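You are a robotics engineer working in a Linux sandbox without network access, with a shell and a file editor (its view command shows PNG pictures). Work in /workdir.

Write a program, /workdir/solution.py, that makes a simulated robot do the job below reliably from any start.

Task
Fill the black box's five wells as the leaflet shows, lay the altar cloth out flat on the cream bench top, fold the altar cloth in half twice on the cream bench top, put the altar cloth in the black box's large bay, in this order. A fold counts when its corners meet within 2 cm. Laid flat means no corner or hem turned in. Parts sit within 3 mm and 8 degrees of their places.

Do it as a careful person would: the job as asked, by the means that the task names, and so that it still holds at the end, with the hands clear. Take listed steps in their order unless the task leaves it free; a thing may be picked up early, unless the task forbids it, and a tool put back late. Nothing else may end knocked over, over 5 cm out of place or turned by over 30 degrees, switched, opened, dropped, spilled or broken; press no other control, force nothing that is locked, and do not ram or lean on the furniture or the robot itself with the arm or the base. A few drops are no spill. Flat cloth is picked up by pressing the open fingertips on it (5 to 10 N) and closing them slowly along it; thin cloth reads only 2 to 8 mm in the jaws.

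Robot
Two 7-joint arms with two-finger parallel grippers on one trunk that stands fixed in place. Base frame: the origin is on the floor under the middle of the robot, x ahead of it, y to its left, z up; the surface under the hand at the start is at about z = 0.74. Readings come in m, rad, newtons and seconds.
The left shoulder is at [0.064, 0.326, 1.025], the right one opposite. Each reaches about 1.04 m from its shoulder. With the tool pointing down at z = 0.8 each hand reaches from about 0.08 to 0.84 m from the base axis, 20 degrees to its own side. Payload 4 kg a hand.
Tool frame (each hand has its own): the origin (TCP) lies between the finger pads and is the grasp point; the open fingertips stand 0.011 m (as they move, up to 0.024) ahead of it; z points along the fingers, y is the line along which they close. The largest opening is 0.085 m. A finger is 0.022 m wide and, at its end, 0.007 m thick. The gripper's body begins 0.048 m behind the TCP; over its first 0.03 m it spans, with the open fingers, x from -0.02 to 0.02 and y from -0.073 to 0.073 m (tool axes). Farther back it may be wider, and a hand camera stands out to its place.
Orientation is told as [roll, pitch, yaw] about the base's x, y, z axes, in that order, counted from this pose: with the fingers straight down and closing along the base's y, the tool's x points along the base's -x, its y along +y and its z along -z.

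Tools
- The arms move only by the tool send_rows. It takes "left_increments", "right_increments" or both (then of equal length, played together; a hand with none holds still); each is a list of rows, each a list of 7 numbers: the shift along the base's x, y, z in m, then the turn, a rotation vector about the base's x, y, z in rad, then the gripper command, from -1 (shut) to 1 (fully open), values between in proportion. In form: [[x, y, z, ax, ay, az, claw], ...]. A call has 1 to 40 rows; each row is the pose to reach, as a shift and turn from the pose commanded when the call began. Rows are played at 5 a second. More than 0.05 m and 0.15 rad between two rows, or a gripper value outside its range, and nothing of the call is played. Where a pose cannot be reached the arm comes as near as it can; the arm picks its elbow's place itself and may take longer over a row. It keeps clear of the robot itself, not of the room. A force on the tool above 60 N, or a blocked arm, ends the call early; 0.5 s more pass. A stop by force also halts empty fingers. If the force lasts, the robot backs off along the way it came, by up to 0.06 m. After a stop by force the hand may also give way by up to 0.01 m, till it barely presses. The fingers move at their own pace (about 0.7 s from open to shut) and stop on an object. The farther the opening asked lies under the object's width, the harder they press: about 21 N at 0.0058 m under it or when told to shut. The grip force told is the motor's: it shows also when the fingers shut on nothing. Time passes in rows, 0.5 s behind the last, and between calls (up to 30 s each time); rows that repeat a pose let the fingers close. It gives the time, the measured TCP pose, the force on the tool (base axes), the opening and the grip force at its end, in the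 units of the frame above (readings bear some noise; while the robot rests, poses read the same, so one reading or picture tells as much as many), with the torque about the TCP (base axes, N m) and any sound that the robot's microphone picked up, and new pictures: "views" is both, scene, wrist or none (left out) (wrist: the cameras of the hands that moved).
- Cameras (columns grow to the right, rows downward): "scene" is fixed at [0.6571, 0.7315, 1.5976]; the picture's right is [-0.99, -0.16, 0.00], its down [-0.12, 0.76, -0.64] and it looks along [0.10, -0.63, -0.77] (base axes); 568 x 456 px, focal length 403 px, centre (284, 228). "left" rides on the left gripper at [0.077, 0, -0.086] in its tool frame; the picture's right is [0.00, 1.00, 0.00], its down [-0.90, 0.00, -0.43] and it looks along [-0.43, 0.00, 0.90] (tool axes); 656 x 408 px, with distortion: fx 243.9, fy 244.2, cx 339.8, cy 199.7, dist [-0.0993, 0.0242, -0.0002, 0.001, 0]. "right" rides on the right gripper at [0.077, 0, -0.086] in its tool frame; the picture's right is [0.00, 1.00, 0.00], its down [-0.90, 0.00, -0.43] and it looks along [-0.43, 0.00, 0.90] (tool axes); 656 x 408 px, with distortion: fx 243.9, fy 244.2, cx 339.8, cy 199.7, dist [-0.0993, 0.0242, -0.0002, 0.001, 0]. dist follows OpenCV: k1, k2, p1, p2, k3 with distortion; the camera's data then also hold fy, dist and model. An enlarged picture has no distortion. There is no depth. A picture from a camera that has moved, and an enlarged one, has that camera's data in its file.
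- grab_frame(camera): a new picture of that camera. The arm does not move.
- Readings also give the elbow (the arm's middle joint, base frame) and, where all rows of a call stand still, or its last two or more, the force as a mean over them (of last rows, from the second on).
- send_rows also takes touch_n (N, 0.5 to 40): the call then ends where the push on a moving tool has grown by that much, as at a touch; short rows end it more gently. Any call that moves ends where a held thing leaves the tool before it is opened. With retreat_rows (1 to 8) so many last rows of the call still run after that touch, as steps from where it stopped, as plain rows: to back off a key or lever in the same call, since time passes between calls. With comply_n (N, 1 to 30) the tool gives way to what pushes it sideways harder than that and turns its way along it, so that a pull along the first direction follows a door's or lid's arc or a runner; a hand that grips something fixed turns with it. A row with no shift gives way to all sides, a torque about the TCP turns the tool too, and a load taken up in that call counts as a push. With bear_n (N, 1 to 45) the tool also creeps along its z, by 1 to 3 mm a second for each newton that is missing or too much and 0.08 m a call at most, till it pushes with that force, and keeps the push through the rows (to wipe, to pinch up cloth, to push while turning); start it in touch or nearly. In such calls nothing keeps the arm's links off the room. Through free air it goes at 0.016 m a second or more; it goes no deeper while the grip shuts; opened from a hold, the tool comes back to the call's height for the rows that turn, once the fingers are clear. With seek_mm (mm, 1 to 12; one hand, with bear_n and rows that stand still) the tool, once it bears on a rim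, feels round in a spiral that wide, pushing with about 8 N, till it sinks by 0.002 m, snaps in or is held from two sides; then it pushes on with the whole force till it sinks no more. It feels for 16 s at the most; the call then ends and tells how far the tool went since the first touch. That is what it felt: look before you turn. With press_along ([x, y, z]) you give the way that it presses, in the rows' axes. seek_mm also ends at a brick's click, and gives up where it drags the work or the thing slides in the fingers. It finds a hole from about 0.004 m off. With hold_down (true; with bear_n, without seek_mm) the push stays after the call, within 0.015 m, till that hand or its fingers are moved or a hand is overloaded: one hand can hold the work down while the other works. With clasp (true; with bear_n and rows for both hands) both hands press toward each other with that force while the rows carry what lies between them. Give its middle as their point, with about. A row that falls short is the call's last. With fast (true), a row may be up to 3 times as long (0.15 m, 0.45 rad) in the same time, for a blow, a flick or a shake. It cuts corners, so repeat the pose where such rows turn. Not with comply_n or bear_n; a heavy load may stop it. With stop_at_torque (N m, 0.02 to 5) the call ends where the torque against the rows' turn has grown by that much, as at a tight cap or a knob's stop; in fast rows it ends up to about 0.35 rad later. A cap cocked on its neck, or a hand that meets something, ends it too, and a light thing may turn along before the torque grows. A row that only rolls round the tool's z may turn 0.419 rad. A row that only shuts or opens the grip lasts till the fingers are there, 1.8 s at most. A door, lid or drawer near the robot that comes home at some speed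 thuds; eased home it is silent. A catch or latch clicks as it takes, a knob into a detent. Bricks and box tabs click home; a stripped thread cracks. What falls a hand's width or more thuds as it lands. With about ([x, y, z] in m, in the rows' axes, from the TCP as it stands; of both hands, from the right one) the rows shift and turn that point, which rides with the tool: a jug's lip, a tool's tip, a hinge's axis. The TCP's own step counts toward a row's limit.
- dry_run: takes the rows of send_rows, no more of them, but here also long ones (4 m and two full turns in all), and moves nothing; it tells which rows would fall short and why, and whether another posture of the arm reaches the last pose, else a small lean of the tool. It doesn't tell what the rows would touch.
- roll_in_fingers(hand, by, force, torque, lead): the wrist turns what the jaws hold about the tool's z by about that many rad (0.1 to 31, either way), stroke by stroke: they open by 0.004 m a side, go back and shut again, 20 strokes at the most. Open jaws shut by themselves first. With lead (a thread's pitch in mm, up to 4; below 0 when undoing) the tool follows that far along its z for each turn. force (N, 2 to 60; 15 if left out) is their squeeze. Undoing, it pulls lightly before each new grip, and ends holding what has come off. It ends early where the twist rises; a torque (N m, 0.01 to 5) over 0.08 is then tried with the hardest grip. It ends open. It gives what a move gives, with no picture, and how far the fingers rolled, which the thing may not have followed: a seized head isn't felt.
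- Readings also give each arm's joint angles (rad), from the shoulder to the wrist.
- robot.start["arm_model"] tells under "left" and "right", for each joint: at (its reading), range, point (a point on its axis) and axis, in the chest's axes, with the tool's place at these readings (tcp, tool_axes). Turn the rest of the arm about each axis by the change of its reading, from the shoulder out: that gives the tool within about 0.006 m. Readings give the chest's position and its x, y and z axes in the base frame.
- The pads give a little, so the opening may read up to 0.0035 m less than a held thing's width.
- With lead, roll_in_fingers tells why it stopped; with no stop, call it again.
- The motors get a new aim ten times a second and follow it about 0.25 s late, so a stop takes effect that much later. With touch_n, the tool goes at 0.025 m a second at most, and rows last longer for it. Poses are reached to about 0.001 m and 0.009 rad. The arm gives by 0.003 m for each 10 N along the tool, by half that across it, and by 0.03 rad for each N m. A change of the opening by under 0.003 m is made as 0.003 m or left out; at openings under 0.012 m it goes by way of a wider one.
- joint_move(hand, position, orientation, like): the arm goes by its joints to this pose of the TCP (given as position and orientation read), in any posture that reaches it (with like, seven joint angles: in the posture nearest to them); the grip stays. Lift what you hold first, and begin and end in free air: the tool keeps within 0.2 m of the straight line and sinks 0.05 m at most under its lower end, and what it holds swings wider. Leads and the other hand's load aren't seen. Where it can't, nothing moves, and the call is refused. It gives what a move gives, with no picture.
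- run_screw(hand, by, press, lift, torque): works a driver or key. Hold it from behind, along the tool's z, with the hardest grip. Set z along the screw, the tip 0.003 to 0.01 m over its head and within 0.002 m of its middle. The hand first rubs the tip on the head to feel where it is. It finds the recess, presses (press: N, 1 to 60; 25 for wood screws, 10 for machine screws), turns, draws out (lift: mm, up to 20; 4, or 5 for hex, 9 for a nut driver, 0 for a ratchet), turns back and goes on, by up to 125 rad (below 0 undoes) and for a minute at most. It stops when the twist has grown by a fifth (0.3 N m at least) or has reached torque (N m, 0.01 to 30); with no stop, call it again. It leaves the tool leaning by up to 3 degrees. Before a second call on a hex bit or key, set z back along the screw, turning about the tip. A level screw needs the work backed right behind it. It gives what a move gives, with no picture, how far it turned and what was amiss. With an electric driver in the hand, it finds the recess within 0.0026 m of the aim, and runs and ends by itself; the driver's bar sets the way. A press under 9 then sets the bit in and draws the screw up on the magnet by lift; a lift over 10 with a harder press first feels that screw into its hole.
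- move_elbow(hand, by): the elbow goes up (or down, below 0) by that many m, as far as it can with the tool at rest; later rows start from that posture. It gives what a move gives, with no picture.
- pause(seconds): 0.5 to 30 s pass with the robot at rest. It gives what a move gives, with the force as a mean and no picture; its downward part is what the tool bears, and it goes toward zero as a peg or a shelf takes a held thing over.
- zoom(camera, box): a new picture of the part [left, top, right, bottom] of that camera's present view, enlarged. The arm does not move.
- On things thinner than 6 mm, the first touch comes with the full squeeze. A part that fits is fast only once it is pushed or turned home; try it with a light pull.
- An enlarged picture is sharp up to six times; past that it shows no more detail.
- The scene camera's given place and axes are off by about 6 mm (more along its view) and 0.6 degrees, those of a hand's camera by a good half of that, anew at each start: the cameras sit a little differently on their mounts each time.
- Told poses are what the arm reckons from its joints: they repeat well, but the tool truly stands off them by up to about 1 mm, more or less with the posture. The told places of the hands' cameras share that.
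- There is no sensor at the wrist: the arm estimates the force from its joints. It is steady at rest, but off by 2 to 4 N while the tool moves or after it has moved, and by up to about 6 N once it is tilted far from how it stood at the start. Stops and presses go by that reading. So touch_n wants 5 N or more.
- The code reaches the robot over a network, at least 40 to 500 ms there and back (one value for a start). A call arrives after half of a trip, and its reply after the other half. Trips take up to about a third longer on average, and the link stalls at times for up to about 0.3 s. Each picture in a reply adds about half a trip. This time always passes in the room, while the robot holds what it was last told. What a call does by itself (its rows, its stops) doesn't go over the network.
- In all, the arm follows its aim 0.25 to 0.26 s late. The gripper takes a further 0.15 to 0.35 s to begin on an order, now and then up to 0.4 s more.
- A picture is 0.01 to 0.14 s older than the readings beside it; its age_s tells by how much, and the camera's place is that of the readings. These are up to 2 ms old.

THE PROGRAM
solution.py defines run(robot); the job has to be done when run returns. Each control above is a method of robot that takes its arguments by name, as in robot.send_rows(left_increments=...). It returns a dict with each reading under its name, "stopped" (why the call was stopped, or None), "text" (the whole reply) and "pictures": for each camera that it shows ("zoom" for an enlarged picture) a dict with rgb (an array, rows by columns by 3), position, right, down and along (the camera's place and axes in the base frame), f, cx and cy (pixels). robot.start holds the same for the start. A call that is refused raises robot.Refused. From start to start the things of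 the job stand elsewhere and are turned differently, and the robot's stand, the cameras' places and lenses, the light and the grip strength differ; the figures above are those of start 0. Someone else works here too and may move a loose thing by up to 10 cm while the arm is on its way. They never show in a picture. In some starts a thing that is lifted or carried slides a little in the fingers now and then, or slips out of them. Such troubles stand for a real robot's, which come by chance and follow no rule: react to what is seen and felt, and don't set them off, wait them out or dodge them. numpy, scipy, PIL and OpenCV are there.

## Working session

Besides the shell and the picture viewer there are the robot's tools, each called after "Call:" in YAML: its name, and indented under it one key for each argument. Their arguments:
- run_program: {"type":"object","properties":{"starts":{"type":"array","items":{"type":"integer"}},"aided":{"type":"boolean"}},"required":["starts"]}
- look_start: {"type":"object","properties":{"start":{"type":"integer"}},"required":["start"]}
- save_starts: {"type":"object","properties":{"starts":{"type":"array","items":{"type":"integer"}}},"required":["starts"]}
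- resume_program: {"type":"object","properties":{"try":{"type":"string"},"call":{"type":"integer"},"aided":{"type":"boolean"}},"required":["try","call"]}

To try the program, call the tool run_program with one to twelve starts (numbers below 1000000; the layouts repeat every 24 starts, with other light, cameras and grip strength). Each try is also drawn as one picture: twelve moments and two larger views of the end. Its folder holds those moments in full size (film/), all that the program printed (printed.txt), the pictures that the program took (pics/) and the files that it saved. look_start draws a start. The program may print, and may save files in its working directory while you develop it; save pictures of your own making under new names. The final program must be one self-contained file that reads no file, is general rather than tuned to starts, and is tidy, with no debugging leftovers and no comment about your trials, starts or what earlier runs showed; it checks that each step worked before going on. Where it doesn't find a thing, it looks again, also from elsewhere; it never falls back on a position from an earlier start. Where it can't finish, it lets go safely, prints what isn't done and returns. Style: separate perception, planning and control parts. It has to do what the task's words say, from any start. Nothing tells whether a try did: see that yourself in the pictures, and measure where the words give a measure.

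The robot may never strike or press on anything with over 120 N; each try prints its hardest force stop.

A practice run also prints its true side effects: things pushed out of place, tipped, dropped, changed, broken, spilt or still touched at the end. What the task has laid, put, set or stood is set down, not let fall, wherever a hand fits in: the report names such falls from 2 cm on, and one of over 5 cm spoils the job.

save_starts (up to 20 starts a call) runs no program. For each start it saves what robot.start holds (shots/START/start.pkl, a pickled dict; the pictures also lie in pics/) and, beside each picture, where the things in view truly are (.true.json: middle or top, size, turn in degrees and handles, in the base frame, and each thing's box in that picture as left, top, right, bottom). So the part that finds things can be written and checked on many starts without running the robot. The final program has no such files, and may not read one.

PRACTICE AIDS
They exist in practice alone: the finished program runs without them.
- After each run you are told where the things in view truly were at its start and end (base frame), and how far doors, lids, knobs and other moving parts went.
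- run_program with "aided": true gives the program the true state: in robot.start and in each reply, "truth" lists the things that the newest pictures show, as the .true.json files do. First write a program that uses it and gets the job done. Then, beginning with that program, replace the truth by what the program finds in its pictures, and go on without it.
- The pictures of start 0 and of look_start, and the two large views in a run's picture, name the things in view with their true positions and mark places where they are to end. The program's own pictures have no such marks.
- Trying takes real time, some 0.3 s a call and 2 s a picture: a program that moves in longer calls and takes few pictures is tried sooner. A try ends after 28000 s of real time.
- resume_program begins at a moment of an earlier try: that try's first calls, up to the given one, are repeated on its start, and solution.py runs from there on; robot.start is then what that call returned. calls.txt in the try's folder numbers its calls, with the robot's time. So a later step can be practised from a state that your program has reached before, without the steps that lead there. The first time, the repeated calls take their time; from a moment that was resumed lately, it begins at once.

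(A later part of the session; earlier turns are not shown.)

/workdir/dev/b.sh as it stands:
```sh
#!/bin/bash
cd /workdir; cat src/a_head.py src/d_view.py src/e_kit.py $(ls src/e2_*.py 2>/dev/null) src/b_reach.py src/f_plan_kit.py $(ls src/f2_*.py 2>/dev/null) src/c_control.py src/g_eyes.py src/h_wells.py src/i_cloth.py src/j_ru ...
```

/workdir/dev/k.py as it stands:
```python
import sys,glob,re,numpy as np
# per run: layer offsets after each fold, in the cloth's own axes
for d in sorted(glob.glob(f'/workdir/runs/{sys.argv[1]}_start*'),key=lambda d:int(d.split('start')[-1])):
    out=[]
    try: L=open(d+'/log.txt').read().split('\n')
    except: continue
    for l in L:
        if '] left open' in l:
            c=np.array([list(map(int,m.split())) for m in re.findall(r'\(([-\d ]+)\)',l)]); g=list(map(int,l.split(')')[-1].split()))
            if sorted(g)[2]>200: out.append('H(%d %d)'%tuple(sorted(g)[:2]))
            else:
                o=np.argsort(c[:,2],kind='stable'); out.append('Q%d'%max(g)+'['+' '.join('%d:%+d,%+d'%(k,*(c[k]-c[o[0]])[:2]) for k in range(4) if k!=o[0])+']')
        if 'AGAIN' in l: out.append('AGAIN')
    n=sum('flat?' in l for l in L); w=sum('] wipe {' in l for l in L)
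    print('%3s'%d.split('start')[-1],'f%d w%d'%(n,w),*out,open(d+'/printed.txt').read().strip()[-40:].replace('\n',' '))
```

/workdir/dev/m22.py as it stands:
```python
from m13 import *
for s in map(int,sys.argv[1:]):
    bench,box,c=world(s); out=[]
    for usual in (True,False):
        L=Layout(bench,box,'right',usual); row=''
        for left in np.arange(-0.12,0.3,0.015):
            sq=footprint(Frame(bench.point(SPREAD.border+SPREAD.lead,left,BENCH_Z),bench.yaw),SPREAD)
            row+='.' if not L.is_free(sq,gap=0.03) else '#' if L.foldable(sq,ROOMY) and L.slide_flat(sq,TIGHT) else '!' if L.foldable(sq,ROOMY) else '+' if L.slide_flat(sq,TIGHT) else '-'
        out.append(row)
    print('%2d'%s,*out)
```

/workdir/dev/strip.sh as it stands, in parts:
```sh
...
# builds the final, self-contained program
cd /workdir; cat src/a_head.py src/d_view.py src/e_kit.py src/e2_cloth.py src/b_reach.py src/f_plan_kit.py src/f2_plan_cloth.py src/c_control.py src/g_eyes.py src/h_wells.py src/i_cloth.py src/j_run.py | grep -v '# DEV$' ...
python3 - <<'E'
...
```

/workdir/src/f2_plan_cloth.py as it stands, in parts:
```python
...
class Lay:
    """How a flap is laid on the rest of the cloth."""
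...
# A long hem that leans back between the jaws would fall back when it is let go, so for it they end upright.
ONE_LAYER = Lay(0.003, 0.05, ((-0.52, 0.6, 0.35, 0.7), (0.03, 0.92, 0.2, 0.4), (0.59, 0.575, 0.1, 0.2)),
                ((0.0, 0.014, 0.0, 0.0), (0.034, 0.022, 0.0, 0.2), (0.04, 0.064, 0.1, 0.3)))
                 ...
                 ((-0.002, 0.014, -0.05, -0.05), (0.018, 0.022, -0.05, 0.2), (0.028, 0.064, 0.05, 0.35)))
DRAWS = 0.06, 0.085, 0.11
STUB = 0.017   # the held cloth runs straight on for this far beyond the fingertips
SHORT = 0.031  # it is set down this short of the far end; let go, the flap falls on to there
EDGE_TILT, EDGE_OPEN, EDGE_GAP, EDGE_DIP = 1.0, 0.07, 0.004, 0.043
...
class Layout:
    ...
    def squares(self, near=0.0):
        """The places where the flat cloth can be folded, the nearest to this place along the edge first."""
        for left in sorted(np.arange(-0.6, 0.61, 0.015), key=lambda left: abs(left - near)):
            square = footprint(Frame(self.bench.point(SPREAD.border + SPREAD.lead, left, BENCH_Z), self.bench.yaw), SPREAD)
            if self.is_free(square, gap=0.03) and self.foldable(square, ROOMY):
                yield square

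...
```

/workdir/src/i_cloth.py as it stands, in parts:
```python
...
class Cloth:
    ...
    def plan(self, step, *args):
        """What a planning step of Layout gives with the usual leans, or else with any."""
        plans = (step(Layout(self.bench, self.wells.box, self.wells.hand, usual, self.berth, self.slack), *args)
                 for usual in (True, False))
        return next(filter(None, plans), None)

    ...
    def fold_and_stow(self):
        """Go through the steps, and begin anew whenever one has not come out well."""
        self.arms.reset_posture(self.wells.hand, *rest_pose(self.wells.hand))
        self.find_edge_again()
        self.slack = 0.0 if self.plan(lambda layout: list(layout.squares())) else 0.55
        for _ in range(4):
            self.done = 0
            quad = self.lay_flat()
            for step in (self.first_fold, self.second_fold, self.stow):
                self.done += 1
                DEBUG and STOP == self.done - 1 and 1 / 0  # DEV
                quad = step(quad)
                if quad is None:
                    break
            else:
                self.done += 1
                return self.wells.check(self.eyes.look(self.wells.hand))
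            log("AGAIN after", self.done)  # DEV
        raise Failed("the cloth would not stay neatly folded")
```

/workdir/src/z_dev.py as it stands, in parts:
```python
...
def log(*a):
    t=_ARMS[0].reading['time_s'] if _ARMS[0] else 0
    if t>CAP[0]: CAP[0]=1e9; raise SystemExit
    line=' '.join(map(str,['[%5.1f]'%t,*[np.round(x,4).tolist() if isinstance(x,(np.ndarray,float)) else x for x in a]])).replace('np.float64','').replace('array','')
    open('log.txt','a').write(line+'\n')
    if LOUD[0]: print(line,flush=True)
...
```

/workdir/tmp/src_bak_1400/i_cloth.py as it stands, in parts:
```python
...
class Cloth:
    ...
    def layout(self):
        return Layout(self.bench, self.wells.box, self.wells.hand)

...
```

```bash
cd /workdir; python3 - <<'E'
p='src/i_cloth.py'; s=open(p).read()
s=s.replace('''        self.slack = 0.0 if self.plan(lambda layout: list(layout.squares())) else 0.55
''','''        for self.slack in SLACKS:
            if self.plan(lambda layout: len(list(layout.squares())) > 1):
                break
        log("slack", self.slack)  # DEV
''')
open(p,'w').write(s)
p='src/f2_plan_cloth.py'; s=open(p).read()
s=s.replace('ONE_LAYER = Lay(0.003,','ONE_LAYER = Lay(-0.003,')
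s=s.replace('DRAWS = 0.06, 0.085, 0.11\n','DRAWS = 0.06, 0.085, 0.11\nSLACKS = 0.0, 0.3, 0.55, 0.62, 0.7, 0.85\n')
open(p,'w').write(s)
E
cat dev/cap.py; echo 'CAP[0]=520; DEBUG=True; STOP=9' > dev/capd.py; cd dev; for s in "0 1 2 3 4 5" "6 7 8 9 10 11" "12 13 14 15 17" "18 19 20 21 22 23"; do python3 m22.py $s > ../tmp/m22_${s:0:2}.txt & done; wait; cat ../tmp/m22_*.txt; cd ..; dev/b.sh capd
```

```text
CAP[0]=480; DEBUG=False; STOP=9
12 ..........##+++------------- ..........#####+++----------
13 ....+#######+++------------- ....###########+++----------
14 ................------------ ................###++++-----
15 ......######+++------------- ......#########+++----------
17 ........######++++---------- ........###########++++-----
18 ......######+++------------- ......#########+++----------
19 .....#######+++------------- .....##########+++----------
20 ..........####++++---------- ..........#########++++-----
21 ...........###++++---------- ...........########++++-----
22 ..............++++---------- ..............#####++++-----
23 ...........###++++---------- ...........########++++-----
bash: ../tmp/m22_${s:0:2}.txt: ambiguous redirect
bash: ../tmp/m22_${s:0:2}.txt: ambiguous redirect
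```

```bash
cd /workdir/dev; python3 m22.py 0 1 2 3 4 5 > ../tmp/m22_a.txt & cd /workdir/dev; python3 m22.py 6 7 8 9 10 11; wait; cat ../tmp/m22_a.txt
```

```text
 6 ...........#+++------------- ...........####+++----------
 7 ......########++++---------- ......#############++++-----
 8 ..........##+++------------- ..........#####+++----------
 9 ......######+++------------- ......#########+++----------
10 ........######++++---------- ........###########++++-----
11 .........###+++------------- .........######+++----------
 0 .........###+++------------- .........######+++----------
 1 ...........###++++---------- ...........########++++-----
 2 ....##########++++---------- ....###############++++-----
 3 .....#########++++---------- .....##############++++-----
 4 .........#####++++---------- .........##########++++-----
 5 ......########++++---------- ......#############++++-----
```

Call:
run_program:
  starts: [14,40,3,2,6,7,8,10,15,18,19,22]
  aided: true

```text
start 14: the program ran to its end; ended at 356 s after 183 calls; force stops 0; side effects: none; picture: runs/114_start14/film.png
truly, at the start (base frame, m): altar kit box middle [0.767, -0.223, 0.757], turned -98.0 degrees; votive candle middle [0.586, -0.327, 0.769], turned -82.0 degrees; moon oil bottle middle [0.587, -0.146, 0.779], turned -82.0 degrees; rose salt jar middle [0.693, -0.415, 0.771], turned -111.0 degrees; jade point middle [0.6, -0.27, 0.776], turned -71.0 degrees; incense tube middle [0.718, -0.508, 0.772], turned -73.0 degrees; altar cloth middle [0.727, 0.349, 0.761], its own corners [[0.628, 0.423, 0.742], [0.646, 0.276, 0.741], [0.698, 0.228, 0.741], [0.849, 0.38, 0.741]], 33% lying open; cream bench top top [0.9, 0.05, 0.74], turned -180.0 degrees; black box's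 large bay top [0.771, -0.197, 0.744], turned 172.0 degrees
truly, at the end (base frame, m): altar kit box middle [0.77, -0.222, 0.757], turned -99.0 degrees; votive candle middle [0.834, -0.338, 0.781], turned -103.0 degrees; moon oil bottle middle [0.792, -0.331, 0.791], turned -84.0 degrees; rose salt jar middle [0.751, -0.325, 0.783], turned -113.0 degrees; jade point middle [0.711, -0.318, 0.788], turned -69.0 degrees; incense tube middle [0.673, -0.312, 0.784], turned -73.0 degrees; altar cloth middle [0.771, -0.193, 0.748], its own corners [[0.693, -0.265, 0.747], [0.707, -0.268, 0.747], [0.691, -0.25, 0.75], [0.698, -0.269, 0.745]], 27% lying open; cream bench top top [0.9, 0.05, 0.74], turned -180.0 degrees; black box's large bay top [0.774, -0.196, 0.744], turned 171.0 degrees
The job is done.

start 40: the program ran to its end; ended at 330 s after 169 calls; force stops 0; side effects: none; picture: runs/114_start40/film.png
truly, at the start (base frame, m): altar kit box middle [0.387, -0.71, 0.757], turned -116.0 degrees; votive candle middle [0.175, -0.656, 0.769], turned -153.0 degrees; moon oil bottle middle [0.322, -0.527, 0.779], turned -107.0 degrees; rose salt jar middle [0.191, -0.828, 0.771], turned -146.0 degrees; jade point middle [0.23, -0.593, 0.776], turned -116.0 degrees; incense tube middle [0.154, -0.755, 0.772], turned -102.0 degrees; altar cloth middle [0.761, -0.267, 0.761], its own corners [[0.743, -0.145, 0.742], [0.652, -0.262, 0.741], [0.655, -0.333, 0.741], [0.869, -0.331, 0.741]], 33% lying open; cream bench top top [0.672, -0.601, 0.74], turned 135.0 degrees; black box's large bay top [0.399, -0.687, 0.744], turned 154.0 degrees
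truly, at the end (base frame, m): altar kit box middle [0.389, -0.708, 0.757], turned -117.0 degrees; votive candle middle [0.415, -0.838, 0.781], turned -153.0 degrees; moon oil bottle middle [0.377, -0.819, 0.791], turned -148.0 degrees; rose salt jar middle [0.34, -0.801, 0.783], turned -146.0 degrees; jade point middle [0.304, -0.782, 0.788], turned -147.0 degrees; incense tube middle [0.269, -0.765, 0.784], turned -103.0 degrees; altar cloth middle [0.396, -0.685, 0.748], its own corners [[0.295, -0.724, 0.747], [0.301, -0.719, 0.748], [0.302, -0.711, 0.754], [0.299, -0.721, 0.745]], 27% lying open; cream bench top top [0.672, -0.601, 0.74], turned 135.0 degrees; black box's large bay top [0.4, -0.685, 0.744], turned 153.0 degrees
The job is done.

start 3: the program ran to its end; ended at 496 s after 272 calls; force stops 0; side effects: none; picture: runs/114_start3/film.png
truly, at the start (base frame, m): altar kit box middle [0.769, -0.378, 0.757], turned -93.0 degrees; votive candle middle [0.592, -0.322, 0.769], turned -90.0 degrees; moon oil bottle middle [0.654, -0.118, 0.779], turned -130.0 degrees; rose salt jar middle [0.582, -0.438, 0.771], turned -107.0 degrees; jade point middle [0.616, -0.261, 0.776], turned -88.0 degrees; incense tube middle [0.617, -0.381, 0.772], turned -115.0 degrees; altar cloth middle [0.727, 0.349, 0.761], its own corners [[0.628, 0.423, 0.742], [0.646, 0.276, 0.741], [0.698, 0.228, 0.741], [0.849, 0.38, 0.741]], 33% lying open; cream bench top top [0.9, 0.05, 0.74], turned -180.0 degrees; black box's large bay top [0.77, -0.352, 0.744], turned 177.0 degrees
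truly, at the end (base frame, m): altar kit box middle [0.751, -0.37, 0.757], turned -95.0 degrees; votive candle middle [0.822, -0.481, 0.781], turned -85.0 degrees; moon oil bottle middle [0.78, -0.478, 0.791], turned -129.0 degrees; rose salt jar middle [0.739, -0.475, 0.783], turned -143.0 degrees; jade point middle [0.698, -0.471, 0.788], turned -64.0 degrees; incense tube middle [0.66, -0.467, 0.784], turned -115.0 degrees; altar cloth middle [0.747, -0.345, 0.748], its own corners [[0.671, -0.418, 0.747], [0.678, -0.419, 0.747], [0.676, -0.407, 0.751], [0.67, -0.42, 0.745]], 27% lying open; cream bench top top [0.9, 0.05, 0.74], turned -180.0 degrees; black box's large bay top [0.753, -0.344, 0.744], turned 175.0 degrees
The job is done.

start 2: the program ran to its end; ended at 340 s after 181 calls; force stops 0; side effects: none; picture: runs/114_start2/film.png
truly, at the start (base frame, m): altar kit box middle [0.755, -0.391, 0.757], turned -94.0 degrees; votive candle middle [0.599, -0.431, 0.769], turned -86.0 degrees; moon oil bottle middle [0.596, -0.214, 0.779], turned -100.0 degrees; rose salt jar middle [0.687, -0.594, 0.771], turned -80.0 degrees; jade point middle [0.576, -0.368, 0.776], turned -62.0 degrees; incense tube middle [0.633, -0.563, 0.772], turned -98.0 degrees; altar cloth middle [0.727, 0.249, 0.761], its own corners [[0.628, 0.323, 0.742], [0.646, 0.175, 0.741], [0.698, 0.128, 0.741], [0.849, 0.28, 0.741]], 33% lying open; cream bench top top [0.9, -0.05, 0.74], turned 180.0 degrees; black box's large bay top [0.757, -0.365, 0.744], turned 176.0 degrees
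truly, at the end (base frame, m): altar kit box middle [0.755, -0.391, 0.757], turned -94.0 degrees; votive candle middle [0.828, -0.502, 0.781], turned -36.0 degrees; moon oil bottle middle [0.786, -0.499, 0.791], turned -104.0 degrees; rose salt jar middle [0.745, -0.496, 0.783], turned -60.0 degrees; jade point middle [0.704, -0.493, 0.788], turned -64.0 degrees; incense tube middle [0.665, -0.489, 0.784], turned -99.0 degrees; altar cloth middle [0.751, -0.367, 0.748], its own corners [[0.675, -0.442, 0.747], [0.68, -0.436, 0.748], [0.678, -0.426, 0.754], [0.675, -0.444, 0.745]], 26% lying open; cream bench top top [0.9, -0.05, 0.74], turned 180.0 degrees; black box's large bay top [0.757, -0.365, 0.744], turned 176.0 degrees
The job is done.

start 6: the program ran to its end; ended at 345 s after 176 calls; force stops 0; side effects: none; picture: runs/114_start6/film.png
truly, at the start (base frame, m): altar kit box middle [0.712, -0.288, 0.757], turned -88.0 degrees; votive candle middle [0.562, -0.375, 0.769], turned -106.0 degrees; moon oil bottle middle [0.551, -0.239, 0.779], turned -92.0 degrees; rose salt jar middle [0.648, -0.486, 0.771], turned -102.0 degrees; jade point middle [0.563, -0.318, 0.776], turned -70.0 degrees; incense tube middle [0.564, -0.457, 0.772], turned -86.0 degrees; altar cloth middle [0.677, 0.299, 0.761], its own corners [[0.578, 0.373, 0.742], [0.596, 0.226, 0.741], [0.648, 0.178, 0.741], [0.799, 0.33, 0.741]], 33% lying open; cream bench top top [0.85, 0.0, 0.74], turned -180.0 degrees; black box's large bay top [0.711, -0.262, 0.744], turned -178.0 degrees
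truly, at the end (base frame, m): altar kit box middle [0.713, -0.288, 0.757], turned -88.0 degrees; votive candle middle [0.797, -0.39, 0.781], turned -126.0 degrees; moon oil bottle middle [0.755, -0.391, 0.791], turned -94.0 degrees; rose salt jar middle [0.714, -0.392, 0.783], turned -102.0 degrees; jade point middle [0.672, -0.394, 0.788], turned -58.0 degrees; incense tube middle [0.633, -0.395, 0.784], turned -86.0 degrees; altar cloth middle [0.706, -0.262, 0.748], its own corners [[0.642, -0.348, 0.746], [0.642, -0.342, 0.748], [0.64, -0.33, 0.752], [0.644, -0.35, 0.745]], 27% lying open; cream bench top top [0.85, 0.0, 0.74], turned -180.0 degrees; black box's large bay top [0.712, -0.262, 0.744], turned -178.0 degrees
The job is done.

start 7: the program ran to its end; ended at 410 s after 184 calls; force stops 0; side effects: none; picture: runs/114_start7/film.png
truly, at the start (base frame, m): altar kit box middle [0.761, -0.365, 0.757], turned -92.0 degrees; votive candle middle [0.606, -0.236, 0.769], turned -114.0 degrees; moon oil bottle middle [0.603, -0.174, 0.779], turned -65.0 degrees; rose salt jar middle [0.603, -0.451, 0.771], turned -118.0 degrees; jade point middle [0.657, -0.18, 0.776], turned -36.0 degrees; incense tube middle [0.592, -0.319, 0.772], turned -56.0 degrees; altar cloth middle [0.727, 0.349, 0.761], its own corners [[0.628, 0.423, 0.742], [0.646, 0.275, 0.741], [0.698, 0.228, 0.741], [0.849, 0.38, 0.741]], 33% lying open; cream bench top top [0.9, 0.05, 0.74], turned 180.0 degrees; black box's large bay top [0.762, -0.339, 0.744], turned 178.0 degrees
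truly, at the end (base frame, m): altar kit box middle [0.762, -0.367, 0.757], turned -91.0 degrees; votive candle middle [0.841, -0.473, 0.781], turned -154.0 degrees; moon oil bottle middle [0.799, -0.473, 0.791], turned -64.0 degrees; rose salt jar middle [0.758, -0.472, 0.783], turned -117.0 degrees; jade point middle [0.717, -0.471, 0.788], turned -61.0 degrees; incense tube middle [0.678, -0.47, 0.784], turned -57.0 degrees; altar cloth middle [0.76, -0.343, 0.748], its own corners [[0.69, -0.423, 0.747], [0.691, -0.415, 0.748], [0.689, -0.413, 0.753], [0.691, -0.422, 0.745]], 27% lying open; cream bench top top [0.9, 0.05, 0.74], turned 180.0 degrees; black box's large bay top [0.763, -0.341, 0.744], turned 179.0 degrees
The job is done.

start 8: the program ran to its end; ended at 404 s after 194 calls; force stops 0; side effects: none; picture: runs/114_start8/film.png
truly, at the start (base frame, m): altar kit box middle [0.735, -0.328, 0.757], turned -110.0 degrees; votive candle middle [0.531, -0.289, 0.769], turned -89.0 degrees; moon oil bottle middle [0.663, -0.066, 0.779], turned -89.0 degrees; rose salt jar middle [0.534, -0.389, 0.771], turned -90.0 degrees; jade point middle [0.549, -0.215, 0.776], turned -67.0 degrees; incense tube middle [0.543, -0.345, 0.772], turned -92.0 degrees; altar cloth middle [0.677, 0.399, 0.761], its own corners [[0.578, 0.473, 0.742], [0.596, 0.325, 0.741], [0.648, 0.278, 0.741], [0.799, 0.43, 0.741]], 33% lying open; cream bench top top [0.85, 0.1, 0.74], turned 180.0 degrees; black box's large bay top [0.743, -0.303, 0.744], turned 160.0 degrees
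truly, at the end (base frame, m): altar kit box middle [0.735, -0.329, 0.757], turned -109.0 degrees; votive candle middle [0.777, -0.454, 0.781], turned -89.0 degrees; moon oil bottle middle [0.737, -0.441, 0.791], turned -89.0 degrees; rose salt jar middle [0.698, -0.427, 0.783], turned -163.0 degrees; jade point middle [0.659, -0.414, 0.788], turned -79.0 degrees; incense tube middle [0.623, -0.401, 0.784], turned -95.0 degrees; altar cloth middle [0.737, -0.305, 0.748], its own corners [[0.642, -0.353, 0.747], [0.648, -0.351, 0.748], [0.65, -0.342, 0.753], [0.64, -0.356, 0.745]], 27% lying open; cream bench top top [0.85, 0.1, 0.74], turned 180.0 degrees; black box's large bay top [0.744, -0.304, 0.744], turned 161.0 degrees
The job is done.

start 10: the program ran to its end; ended at 344 s after 176 calls; force stops 0; side effects: none; picture: runs/114_start10/film.png
truly, at the start (base frame, m): altar kit box middle [0.746, -0.335, 0.757], turned -88.0 degrees; votive candle middle [0.596, -0.269, 0.769], turned -90.0 degrees; moon oil bottle middle [0.611, -0.131, 0.779], turned -124.0 degrees; rose salt jar middle [0.709, -0.552, 0.771], turned -118.0 degrees; jade point middle [0.716, -0.137, 0.776], turned -77.0 degrees; incense tube middle [0.576, -0.345, 0.772], turned -81.0 degrees; altar cloth middle [0.727, 0.349, 0.761], its own corners [[0.628, 0.423, 0.742], [0.646, 0.276, 0.741], [0.698, 0.228, 0.741], [0.849, 0.38, 0.741]], 33% lying open; cream bench top top [0.9, 0.05, 0.74], turned -180.0 degrees; black box's large bay top [0.744, -0.309, 0.744], turned -178.0 degrees
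truly, at the end (base frame, m): altar kit box middle [0.744, -0.336, 0.757], turned -88.0 degrees; votive candle middle [0.83, -0.437, 0.781], turned -92.0 degrees; moon oil bottle middle [0.787, -0.439, 0.791], turned -124.0 degrees; rose salt jar middle [0.746, -0.44, 0.783], turned -118.0 degrees; jade point middle [0.705, -0.442, 0.788], turned -57.0 degrees; incense tube middle [0.666, -0.444, 0.784], turned -80.0 degrees; altar cloth middle [0.737, -0.313, 0.748], its own corners [[0.677, -0.398, 0.747], [0.675, -0.393, 0.748], [0.672, -0.384, 0.753], [0.676, -0.401, 0.745]], 27% lying open; cream bench top top [0.9, 0.05, 0.74], turned -180.0 degrees; black box's large bay top [0.743, -0.31, 0.744], turned -178.0 degrees
The job is done.

start 15: the program ran to its end; ended at 331 s after 169 calls; force stops 0; side effects: none; picture: runs/114_start15/film.png
truly, at the start (base frame, m): altar kit box middle [0.723, -0.379, 0.757], turned -105.0 degrees; votive candle middle [0.525, -0.353, 0.769], turned -93.0 degrees; moon oil bottle middle [0.534, -0.161, 0.779], turned -62.0 degrees; rose salt jar middle [0.541, -0.54, 0.771], turned -121.0 degrees; jade point middle [0.611, -0.184, 0.776], turned -31.0 degrees; incense tube middle [0.553, -0.416, 0.772], turned -95.0 degrees; altar cloth middle [0.677, 0.299, 0.761], its own corners [[0.578, 0.373, 0.742], [0.596, 0.225, 0.741], [0.648, 0.178, 0.741], [0.799, 0.33, 0.741]], 33% lying open; cream bench top top [0.85, 0.0, 0.74], turned 180.0 degrees; black box's large bay top [0.729, -0.353, 0.744], turned 165.0 degrees
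truly, at the end (base frame, m): altar kit box middle [0.724, -0.378, 0.757], turned -105.0 degrees; votive candle middle [0.776, -0.5, 0.781], turned -93.0 degrees; moon oil bottle middle [0.735, -0.49, 0.791], turned -62.0 degrees; rose salt jar middle [0.695, -0.479, 0.783], turned -121.0 degrees; jade point middle [0.656, -0.469, 0.788], turned -15.0 degrees; incense tube middle [0.618, -0.458, 0.784], turned -95.0 degrees; altar cloth middle [0.723, -0.353, 0.748], its own corners [[0.634, -0.412, 0.747], [0.64, -0.409, 0.748], [0.64, -0.402, 0.753], [0.637, -0.411, 0.745]], 27% lying open; cream bench top top [0.85, 0.0, 0.74], turned 180.0 degrees; black box's large bay top [0.73, -0.353, 0.744], turned 165.0 degrees
The job is done.

start 18: the program ran to its end; ended at 335 s after 170 calls; force stops 0; side effects: none; picture: runs/114_start18/film.png
truly, at the start (base frame, m): altar kit box middle [0.697, -0.356, 0.757], turned -89.0 degrees; votive candle middle [0.549, -0.37, 0.769], turned -88.0 degrees; moon oil bottle middle [0.559, -0.249, 0.779], turned -94.0 degrees; rose salt jar middle [0.642, -0.544, 0.771], turned -111.0 degrees; jade point middle [0.553, -0.32, 0.776], turned -73.0 degrees; incense tube middle [0.53, -0.446, 0.772], turned -58.0 degrees; altar cloth middle [0.677, 0.299, 0.761], its own corners [[0.578, 0.373, 0.742], [0.596, 0.225, 0.741], [0.648, 0.178, 0.741], [0.799, 0.33, 0.741]], 33% lying open; cream bench top top [0.85, 0.0, 0.74], turned 180.0 degrees; black box's large bay top [0.697, -0.33, 0.744], turned -179.0 degrees
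truly, at the end (base frame, m): altar kit box middle [0.697, -0.353, 0.757], turned -90.0 degrees; votive candle middle [0.779, -0.457, 0.781], turned -127.0 degrees; moon oil bottle middle [0.737, -0.457, 0.791], turned -84.0 degrees; rose salt jar middle [0.696, -0.458, 0.783], turned -112.0 degrees; jade point middle [0.654, -0.458, 0.788], turned -120.0 degrees; incense tube middle [0.616, -0.458, 0.784], turned -58.0 degrees; altar cloth middle [0.693, -0.331, 0.748], its own corners [[0.625, -0.411, 0.746], [0.626, -0.408, 0.748], [0.62, -0.395, 0.752], [0.63, -0.413, 0.745]], 27% lying open; cream bench top top [0.85, 0.0, 0.74], turned 180.0 degrees; black box's large bay top [0.697, -0.327, 0.744], turned -180.0 degrees
The job is done.

start 19: the program ran to its end; ended at 313 s after 167 calls; force stops 0; side effects: none; picture: runs/114_start19/film.png
truly, at the start (base frame, m): altar kit box middle [0.701, -0.386, 0.757], turned -84.0 degrees; votive candle middle [0.54, -0.383, 0.769], turned -107.0 degrees; moon oil bottle middle [0.603, -0.153, 0.779], turned -57.0 degrees; rose salt jar middle [0.532, -0.523, 0.771], turned -93.0 degrees; jade point middle [0.549, -0.309, 0.776], turned -73.0 degrees; incense tube middle [0.522, -0.435, 0.772], turned -96.0 degrees; altar cloth middle [0.677, 0.299, 0.761], its own corners [[0.578, 0.373, 0.742], [0.596, 0.226, 0.741], [0.648, 0.178, 0.741], [0.799, 0.33, 0.741]], 33% lying open; cream bench top top [0.85, 0.0, 0.74], turned -180.0 degrees; black box's large bay top [0.698, -0.36, 0.744], turned -174.0 degrees
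truly, at the end (base frame, m): altar kit box middle [0.702, -0.387, 0.757], turned -84.0 degrees; votive candle middle [0.794, -0.483, 0.781], turned -177.0 degrees; moon oil bottle middle [0.752, -0.488, 0.791], turned -56.0 degrees; rose salt jar middle [0.712, -0.491, 0.783], turned -94.0 degrees; jade point middle [0.67, -0.496, 0.788], turned -114.0 degrees; incense tube middle [0.632, -0.501, 0.784], turned -96.0 degrees; altar cloth middle [0.697, -0.361, 0.748], its own corners [[0.638, -0.452, 0.747], [0.637, -0.439, 0.748], [0.639, -0.439, 0.755], [0.639, -0.449, 0.745]], 27% lying open; cream bench top top [0.85, 0.0, 0.74], turned -180.0 degrees; black box's large bay top [0.699, -0.361, 0.744], turned -174.0 degrees
The job is done.

start 22: the program ran to its end; ended at 344 s after 196 calls; force stops 0; side effects: none; picture: runs/114_start22/film.png
truly, at the start (base frame, m): altar kit box middle [0.749, -0.249, 0.757], turned -92.0 degrees; votive candle middle [0.585, -0.2, 0.769], turned -75.0 degrees; moon oil bottle middle [0.6, -0.142, 0.779], turned -109.0 degrees; rose salt jar middle [0.595, -0.387, 0.771], turned -60.0 degrees; jade point middle [0.632, -0.057, 0.776], turned -61.0 degrees; incense tube middle [0.599, -0.322, 0.772], turned -101.0 degrees; altar cloth middle [0.727, 0.449, 0.761], its own corners [[0.628, 0.523, 0.742], [0.646, 0.375, 0.741], [0.698, 0.328, 0.741], [0.849, 0.48, 0.741]], 33% lying open; cream bench top top [0.9, 0.15, 0.74], turned 180.0 degrees; black box's large bay top [0.75, -0.223, 0.744], turned 178.0 degrees
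truly, at the end (base frame, m): altar kit box middle [0.75, -0.254, 0.757], turned -92.0 degrees; votive candle middle [0.828, -0.362, 0.781], turned -85.0 degrees; moon oil bottle middle [0.786, -0.361, 0.791], turned -108.0 degrees; rose salt jar middle [0.745, -0.359, 0.783], turned -59.0 degrees; jade point middle [0.703, -0.358, 0.788], turned -62.0 degrees; incense tube middle [0.664, -0.357, 0.784], turned -102.0 degrees; altar cloth middle [0.742, -0.229, 0.748], its own corners [[0.673, -0.308, 0.747], [0.679, -0.305, 0.748], [0.673, -0.299, 0.754], [0.673, -0.311, 0.745]], 27% lying open; cream bench top top [0.9, 0.15, 0.74], turned 180.0 degrees; black box's large bay top [0.751, -0.228, 0.744], turned 178.0 degrees
The job is done.
```

```bash
cd /workdir; python3 dev/k.py 114; python3 dev/f1.py 114; python3 dev/f3.py 114; python3 dev/f2.py 114; grep -h slack runs/114_start*/log.txt | tr '\n' ' '
```

```text
  2 f4 w6 H(5 10) Q15[0:-2,-2 1:-5,+1 2:-13,+1] Q20[0:+0,+2 1:+5,+8 2:+3,+18] The job is done.
  3 f6 w8 H(6 10) Q11[0:-2,-4 1:+5,+3 2:-4,+2] Q16[0:+1,+2 1:+8,+1 2:+6,+13] The job is done.
  6 f3 w5 H(7 10) Q13[0:+0,-5 1:-1,-3 2:-11,-3] Q22[0:-2,+2 1:-2,+8 2:-4,+20] The job is done.
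  7 f3 w5 H(7 12) Q9[0:+3,-3 1:-1,-4 2:+0,-5] Q12[0:-1,-1 1:+0,+7 2:-2,+9] The job is done.
  8 f5 w7 H(7 9) Q13[0:-5,-1 1:-1,+2 2:-10,+0] Q19[0:+2,+3 1:+8,+5 2:+10,+14] The job is done.
 10 f3 w5 H(6 10) Q11[0:+0,-2 1:+0,-5 2:-7,-6] Q19[0:+1,+3 1:-1,+8 2:-4,+17] The job is done.
 14 f3 w5 H(8 21) Q23[0:-5,-6 1:+4,+8 2:-12,-9] Q24[0:-5,+4 1:+9,+1 2:-7,+19] The job is done.
 15 f3 w5 H(7 11) Q8[0:+5,-3 1:+5,+1 2:-1,+0] Q13[0:-3,-1 1:+3,+2 2:+3,+9] The job is done.
 18 f3 w5 H(9 11) Q19[0:-1,-8 1:+0,-7 2:-11,-14] Q22[0:-5,+2 1:-4,+5 2:-10,+18] The job is done.
 19 f3 w5 H(10 12) Q10[0:+7,-3 1:-3,-4 2:+0,-1] Q15[0:-1,-3 1:-2,+10 2:+0,+10] The job is done.
 22 f4 w6 H(5 10) Q9[0:-1,-4 1:+3,+1 2:-3,-2] Q15[0:+0,+3 1:+6,+6 2:+0,+12] The job is done.
 40 f3 w5 H(9 12) Q11[0:+3,-8 1:+2,-4 2:-4,-1] Q16[0:-4,-3 1:+2,+2 2:+3,+10] The job is done.
114/2   own01 ov30 hem 313>306>314 | lowx  -3, -4 -59,-58 -55,-57 -55,-57 | lowy -1,-1 | held -94,-92 z43,46 | dx  +3, +2 dy  -2, -1 z 5,11 top 0.751
114/3   own01 ov29 hem 314>305>314 | lowx  -3, -4 -84,-83 -79,-80 -79,-79 | lowy -1,+1 | held -118,-115 z44,47 | dx  +4, +2 dy  -2, -3 z 5,10 top 0.75
114/6   own01 ov26 hem 311>302>311 | lowx  -3, +0 -59,-58 -56,-55 -56,-55 | lowy -2,+0 | held -94,-91 z43,40 | dx  +6, +0 dy  +2, -2 z 5,11 top 0.751
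114/7   own01 ov26 hem 308>298>309 | lowx  -3, -4 -84,-85 -85,-79 -85,-80 | lowy -4,-4 | held -122,-118 z45,43 | dx  +3, -1 dy  +6, +7 z 3,11 top 0.751
114/8   own01 ov26 hem 311>305>307 | lowx  -5, -3 -61,-60 -55,-57 -55,-57 | lowy -2,-2 | held -95,-92 z39,41 | dx  +2, +1 dy  -5, -2 z 6,10 top 0.75
114/10  own01 ov26 hem 310>302>315 | lowx  -2, -3 -83,-86 -81,-80 -82,-80 | lowy -1,-2 | held -119,-119 z44,41 | dx  +5, -2 dy  +3, +2 z 3,11 top 0.751
114/14  own01 ov25 hem 307>303>316 | lowx  -2, +0 -80,-75 -77,-74 -77,-74 | lowy +0,+3 | held -121,-115 z40,36 | dx  +6,-18 dy  -4, -8 z 5, 9 top 0.76
114/15  own01 ov25 hem 308>300>314 | lowx  -3, -5 -56,-63 -55,-57 -55,-57 | lowy -6,-6 | held -95,-92 z42,42 | dx  +4, +2 dy  +6, +4 z 3,11 top 0.751
114/18  own01 ov25 hem 306>300>313 | lowx  -4, -1 -61,-54 -60,-51 -60,-51 | lowy +0,+0 | held -97,-95 z41,44 | dx  +8, -5 dy  +0, +0 z 4,11 top 0.757
114/19  own01 ov28 hem 310>302>311 | lowx  -1, -4 -53,-58 -52,-54 -52,-54 | lowy -7,-5 | held -95,-89 z42,45 | dx  +2, +3 dy  +9, +7 z 4,10 top 0.75
114/22  own01 ov25 hem 310>306>314 | lowx  -3, -3 -83,-84 -83,-77 -83,-77 | lowy +0,+1 | held -124,-117 z42,38 | dx  +4, -2 dy  +1, +2 z 4,11 top 0.751
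114/40  own12 ov30 hem 302>310> 44 | lowx  -9, -1 +20,-81 +99,-79 +140,-79 | lowy -140,+74 | held -95,-295 z41,1 | dx -217,-216 dy -224,-221 z11, 1 top 0.751
114/2   true side  +0 hemrot  +3 farrot  -4 | seen side  +3 hemrot  -5 farrot  -3 | hemy grip  -2 lifted  -2 laid  -2 end  -2 | fary  -0  -0 farrot  -3  -6 uprot  -7 draw  56 top 0.745 0.751
114/3   true side  +4 hemrot  +2 farrot  -1 | seen side  +5 hemrot  -3 farrot  -1 | hemy grip  -0 lifted  +0 laid  +2 end  +1 | fary  +2  +4 farrot  +0  -1 uprot  -3 draw  79 top 0.746 0.75
114/6   true side  -6 hemrot  +3 farrot  -3 | seen side  -5 hemrot  -2 farrot  +0 | hemy grip  -4 lifted  -6 laid -11 end  -8 | fary  -6  -8 farrot  -2  -2 uprot  -8 draw  56 top 0.745 0.751
114/7   true side  -4 hemrot  +7 farrot  +6 | seen side  -1 hemrot  -0 farrot  +7 | hemy grip  -5 lifted  -4 laid  -6 end  -1 | fary  -6  -8 farrot  +5 +11 uprot  +7 draw  82 top 0.747 0.751
114/8   true side  +7 hemrot  +0 farrot  -1 | seen side  +7 hemrot  -3 farrot  -0 | hemy grip  -2 lifted  -0 laid  +1 end  +2 | fary  +5  +5 farrot  +0  -3 uprot  -4 draw  56 top 0.746 0.75
114/10  true side  -6 hemrot  +4 farrot  +3 | seen side  -5 hemrot  -1 farrot  +4 | hemy grip  -3 lifted  -4 laid  -8 end  -5 | fary  -6  -8 farrot  +0  +5 uprot  -2 draw  81 top 0.746 0.751
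114/14  true side  -7 hemrot  +5 farrot  +3 | seen side  -4 hemrot  -2 farrot  +4 | hemy grip  -4 lifted  -5 laid  -8 end -12 | fary  -3  -6 farrot  +8  +6 uprot -18 draw  76 top 0.746 0.76
114/15  true side  -6 hemrot  +4 farrot  +2 | seen side  -6 hemrot  -4 farrot  +4 | hemy grip  -2 lifted  -5 laid  -9 end  -7 | fary -11 -12 farrot  -5  +0 uprot  -2 draw  56 top 0.745 0.751
114/18  true side -14 hemrot  +1 farrot  -4 | seen side -12 hemrot  -2 farrot  -4 | hemy grip  -2 lifted  -7 laid -14 end -14 | fary -12 -14 farrot  +3  +5 uprot  -8 draw  56 top 0.747 0.757
114/19  true side  -6 hemrot  +8 farrot  +1 | seen side  -4 hemrot  -4 farrot  +3 | hemy grip  -2 lifted  -4 laid  -6 end  -4 | fary -12 -12 farrot  -4  -1 uprot  +0 draw  53 top 0.747 0.75
114/22  true side  -8 hemrot  +1 farrot  -1 | seen side -10 hemrot  -2 farrot  +5 | hemy grip  -2 lifted  -5 laid -10 end  -6 | fary  -6  -7 farrot  -2  +5 uprot  -1 draw  80 top 0.746 0.751
114/40  true side +222 hemrot +212 farrot +212 | seen side  +0 hemrot  +2 farrot  +5 | hemy grip  +4 lifted +30 laid -27 end -34 | fary +250 +189 farrot +111  -7 uprot  -6 draw -30 top 0.747 0.751
114/2   3012 l ov29 pre far  -2, -3 near  -5, +1 | low  -1, +0 -108, -8 -108, -8 | held -120, +0 z27 -143, -3 z39 | end  -2, -2  -5, +1 -13, +1 top 0.761
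114/3   3012 l ov28 pre far  -3, -4 near  -8, +1 | low  -1, -1 -111, -3 -111, -3 | held -119, +5 z34 -131, +1 z35 | end  -2, -4  +5, +3  -4, +2 top 0.756
114/6   3012 l ov28 pre far  +2, -7 near  -7, +2 | low  +0, +0 -52, -2 -52, -2 | held -60, +4 z26 -79, -2 z36 | end  +0, -5  -1, -3 -11, -3 top 0.758
114/7   3012 l ov29 pre far  +5, -3 near  +0, +3 | low  +0, +0 -77, -1 -77, -1 | held -85, +5 z28 -104, +0 z45 | end  +3, -3  -1, -4  +0, -5 top 0.757
114/8   3012 l ov30 pre far  -5, -2 near  -8, +1 | low  +0, +0 -58, -3 -58, -3 | held -68, +5 z29 -109, +1 z41 | end  -5, -1  -1, +2 -10, +0 top 0.757
114/10  3012 l ov28 pre far  +1, -2 near  -5, +3 | low  +0, +0 -81, -2 -81, -2 | held -89, +2 z26 -104, -5 z36 | end  +0, -2  +0, -5  -7, -6 top 0.76
114/14  3012 l ov29 pre far  -4, -6 near -11,+20 | low  +0, +0 -56, +1 -56, +1 | held -72,+15 z39 -86, -7 z33 | end  -5, -6  +4, +8 -12, -9 top 0.765
114/15  3012 l ov30 pre far  +6, -4 near  -5, +1 | low  +0, +0 -55, -3 -55, -3 | held -60, +5 z29 -101, +2 z44 | end  +5, -3  +5, +1  -1, +0 top 0.762
114/18  3012 l ov30 pre far  +0, -8 near  -7, +7 | low  -1, +1 -54, +4 -54, +4 | held -63, +3 z27 -77, -9 z32 | end  -1, -8  +0, -7 -11,-14 top 0.765
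114/19  3012 l ov25 pre far  +8, -3 near  +2, -1 | low  +0, +0 -52, +1 -52, +1 | held -59, +5 z21 -76, +4 z41 | end  +7, -3  -3, -4  +0, -1 top 0.76
114/22  3012 l ov29 pre far  +1, -4 near  -5, +4 | low  +0, +0 -82, -2 -82, -2 | held -93, +5 z32 -106, -3 z40 | end  -1, -4  +3, +1  -3, -2 top 0.76
114/40  3012 r ov28 pre far  +3, -8 near  -2, +1 | low  +0, +0 -34,+33 -34,+33 | held -30,+41 z26 -66,+68 z45 | end  +3, -8  +2, -4  -4, -1 top 0.759
[145.9] slack 0.0 [162.6] slack 0.0 [138.1] slack 0.0 [140.3] slack 0.0 [129.7] slack 0.0 [132.8] slack 0.0 [145.6] slack 0.0 [247.7] slack 0.0 [133.5] slack 0.55 [139.3] slack 0.0 [181.6] slack 0.0 [162.8] slack 0.0 
```

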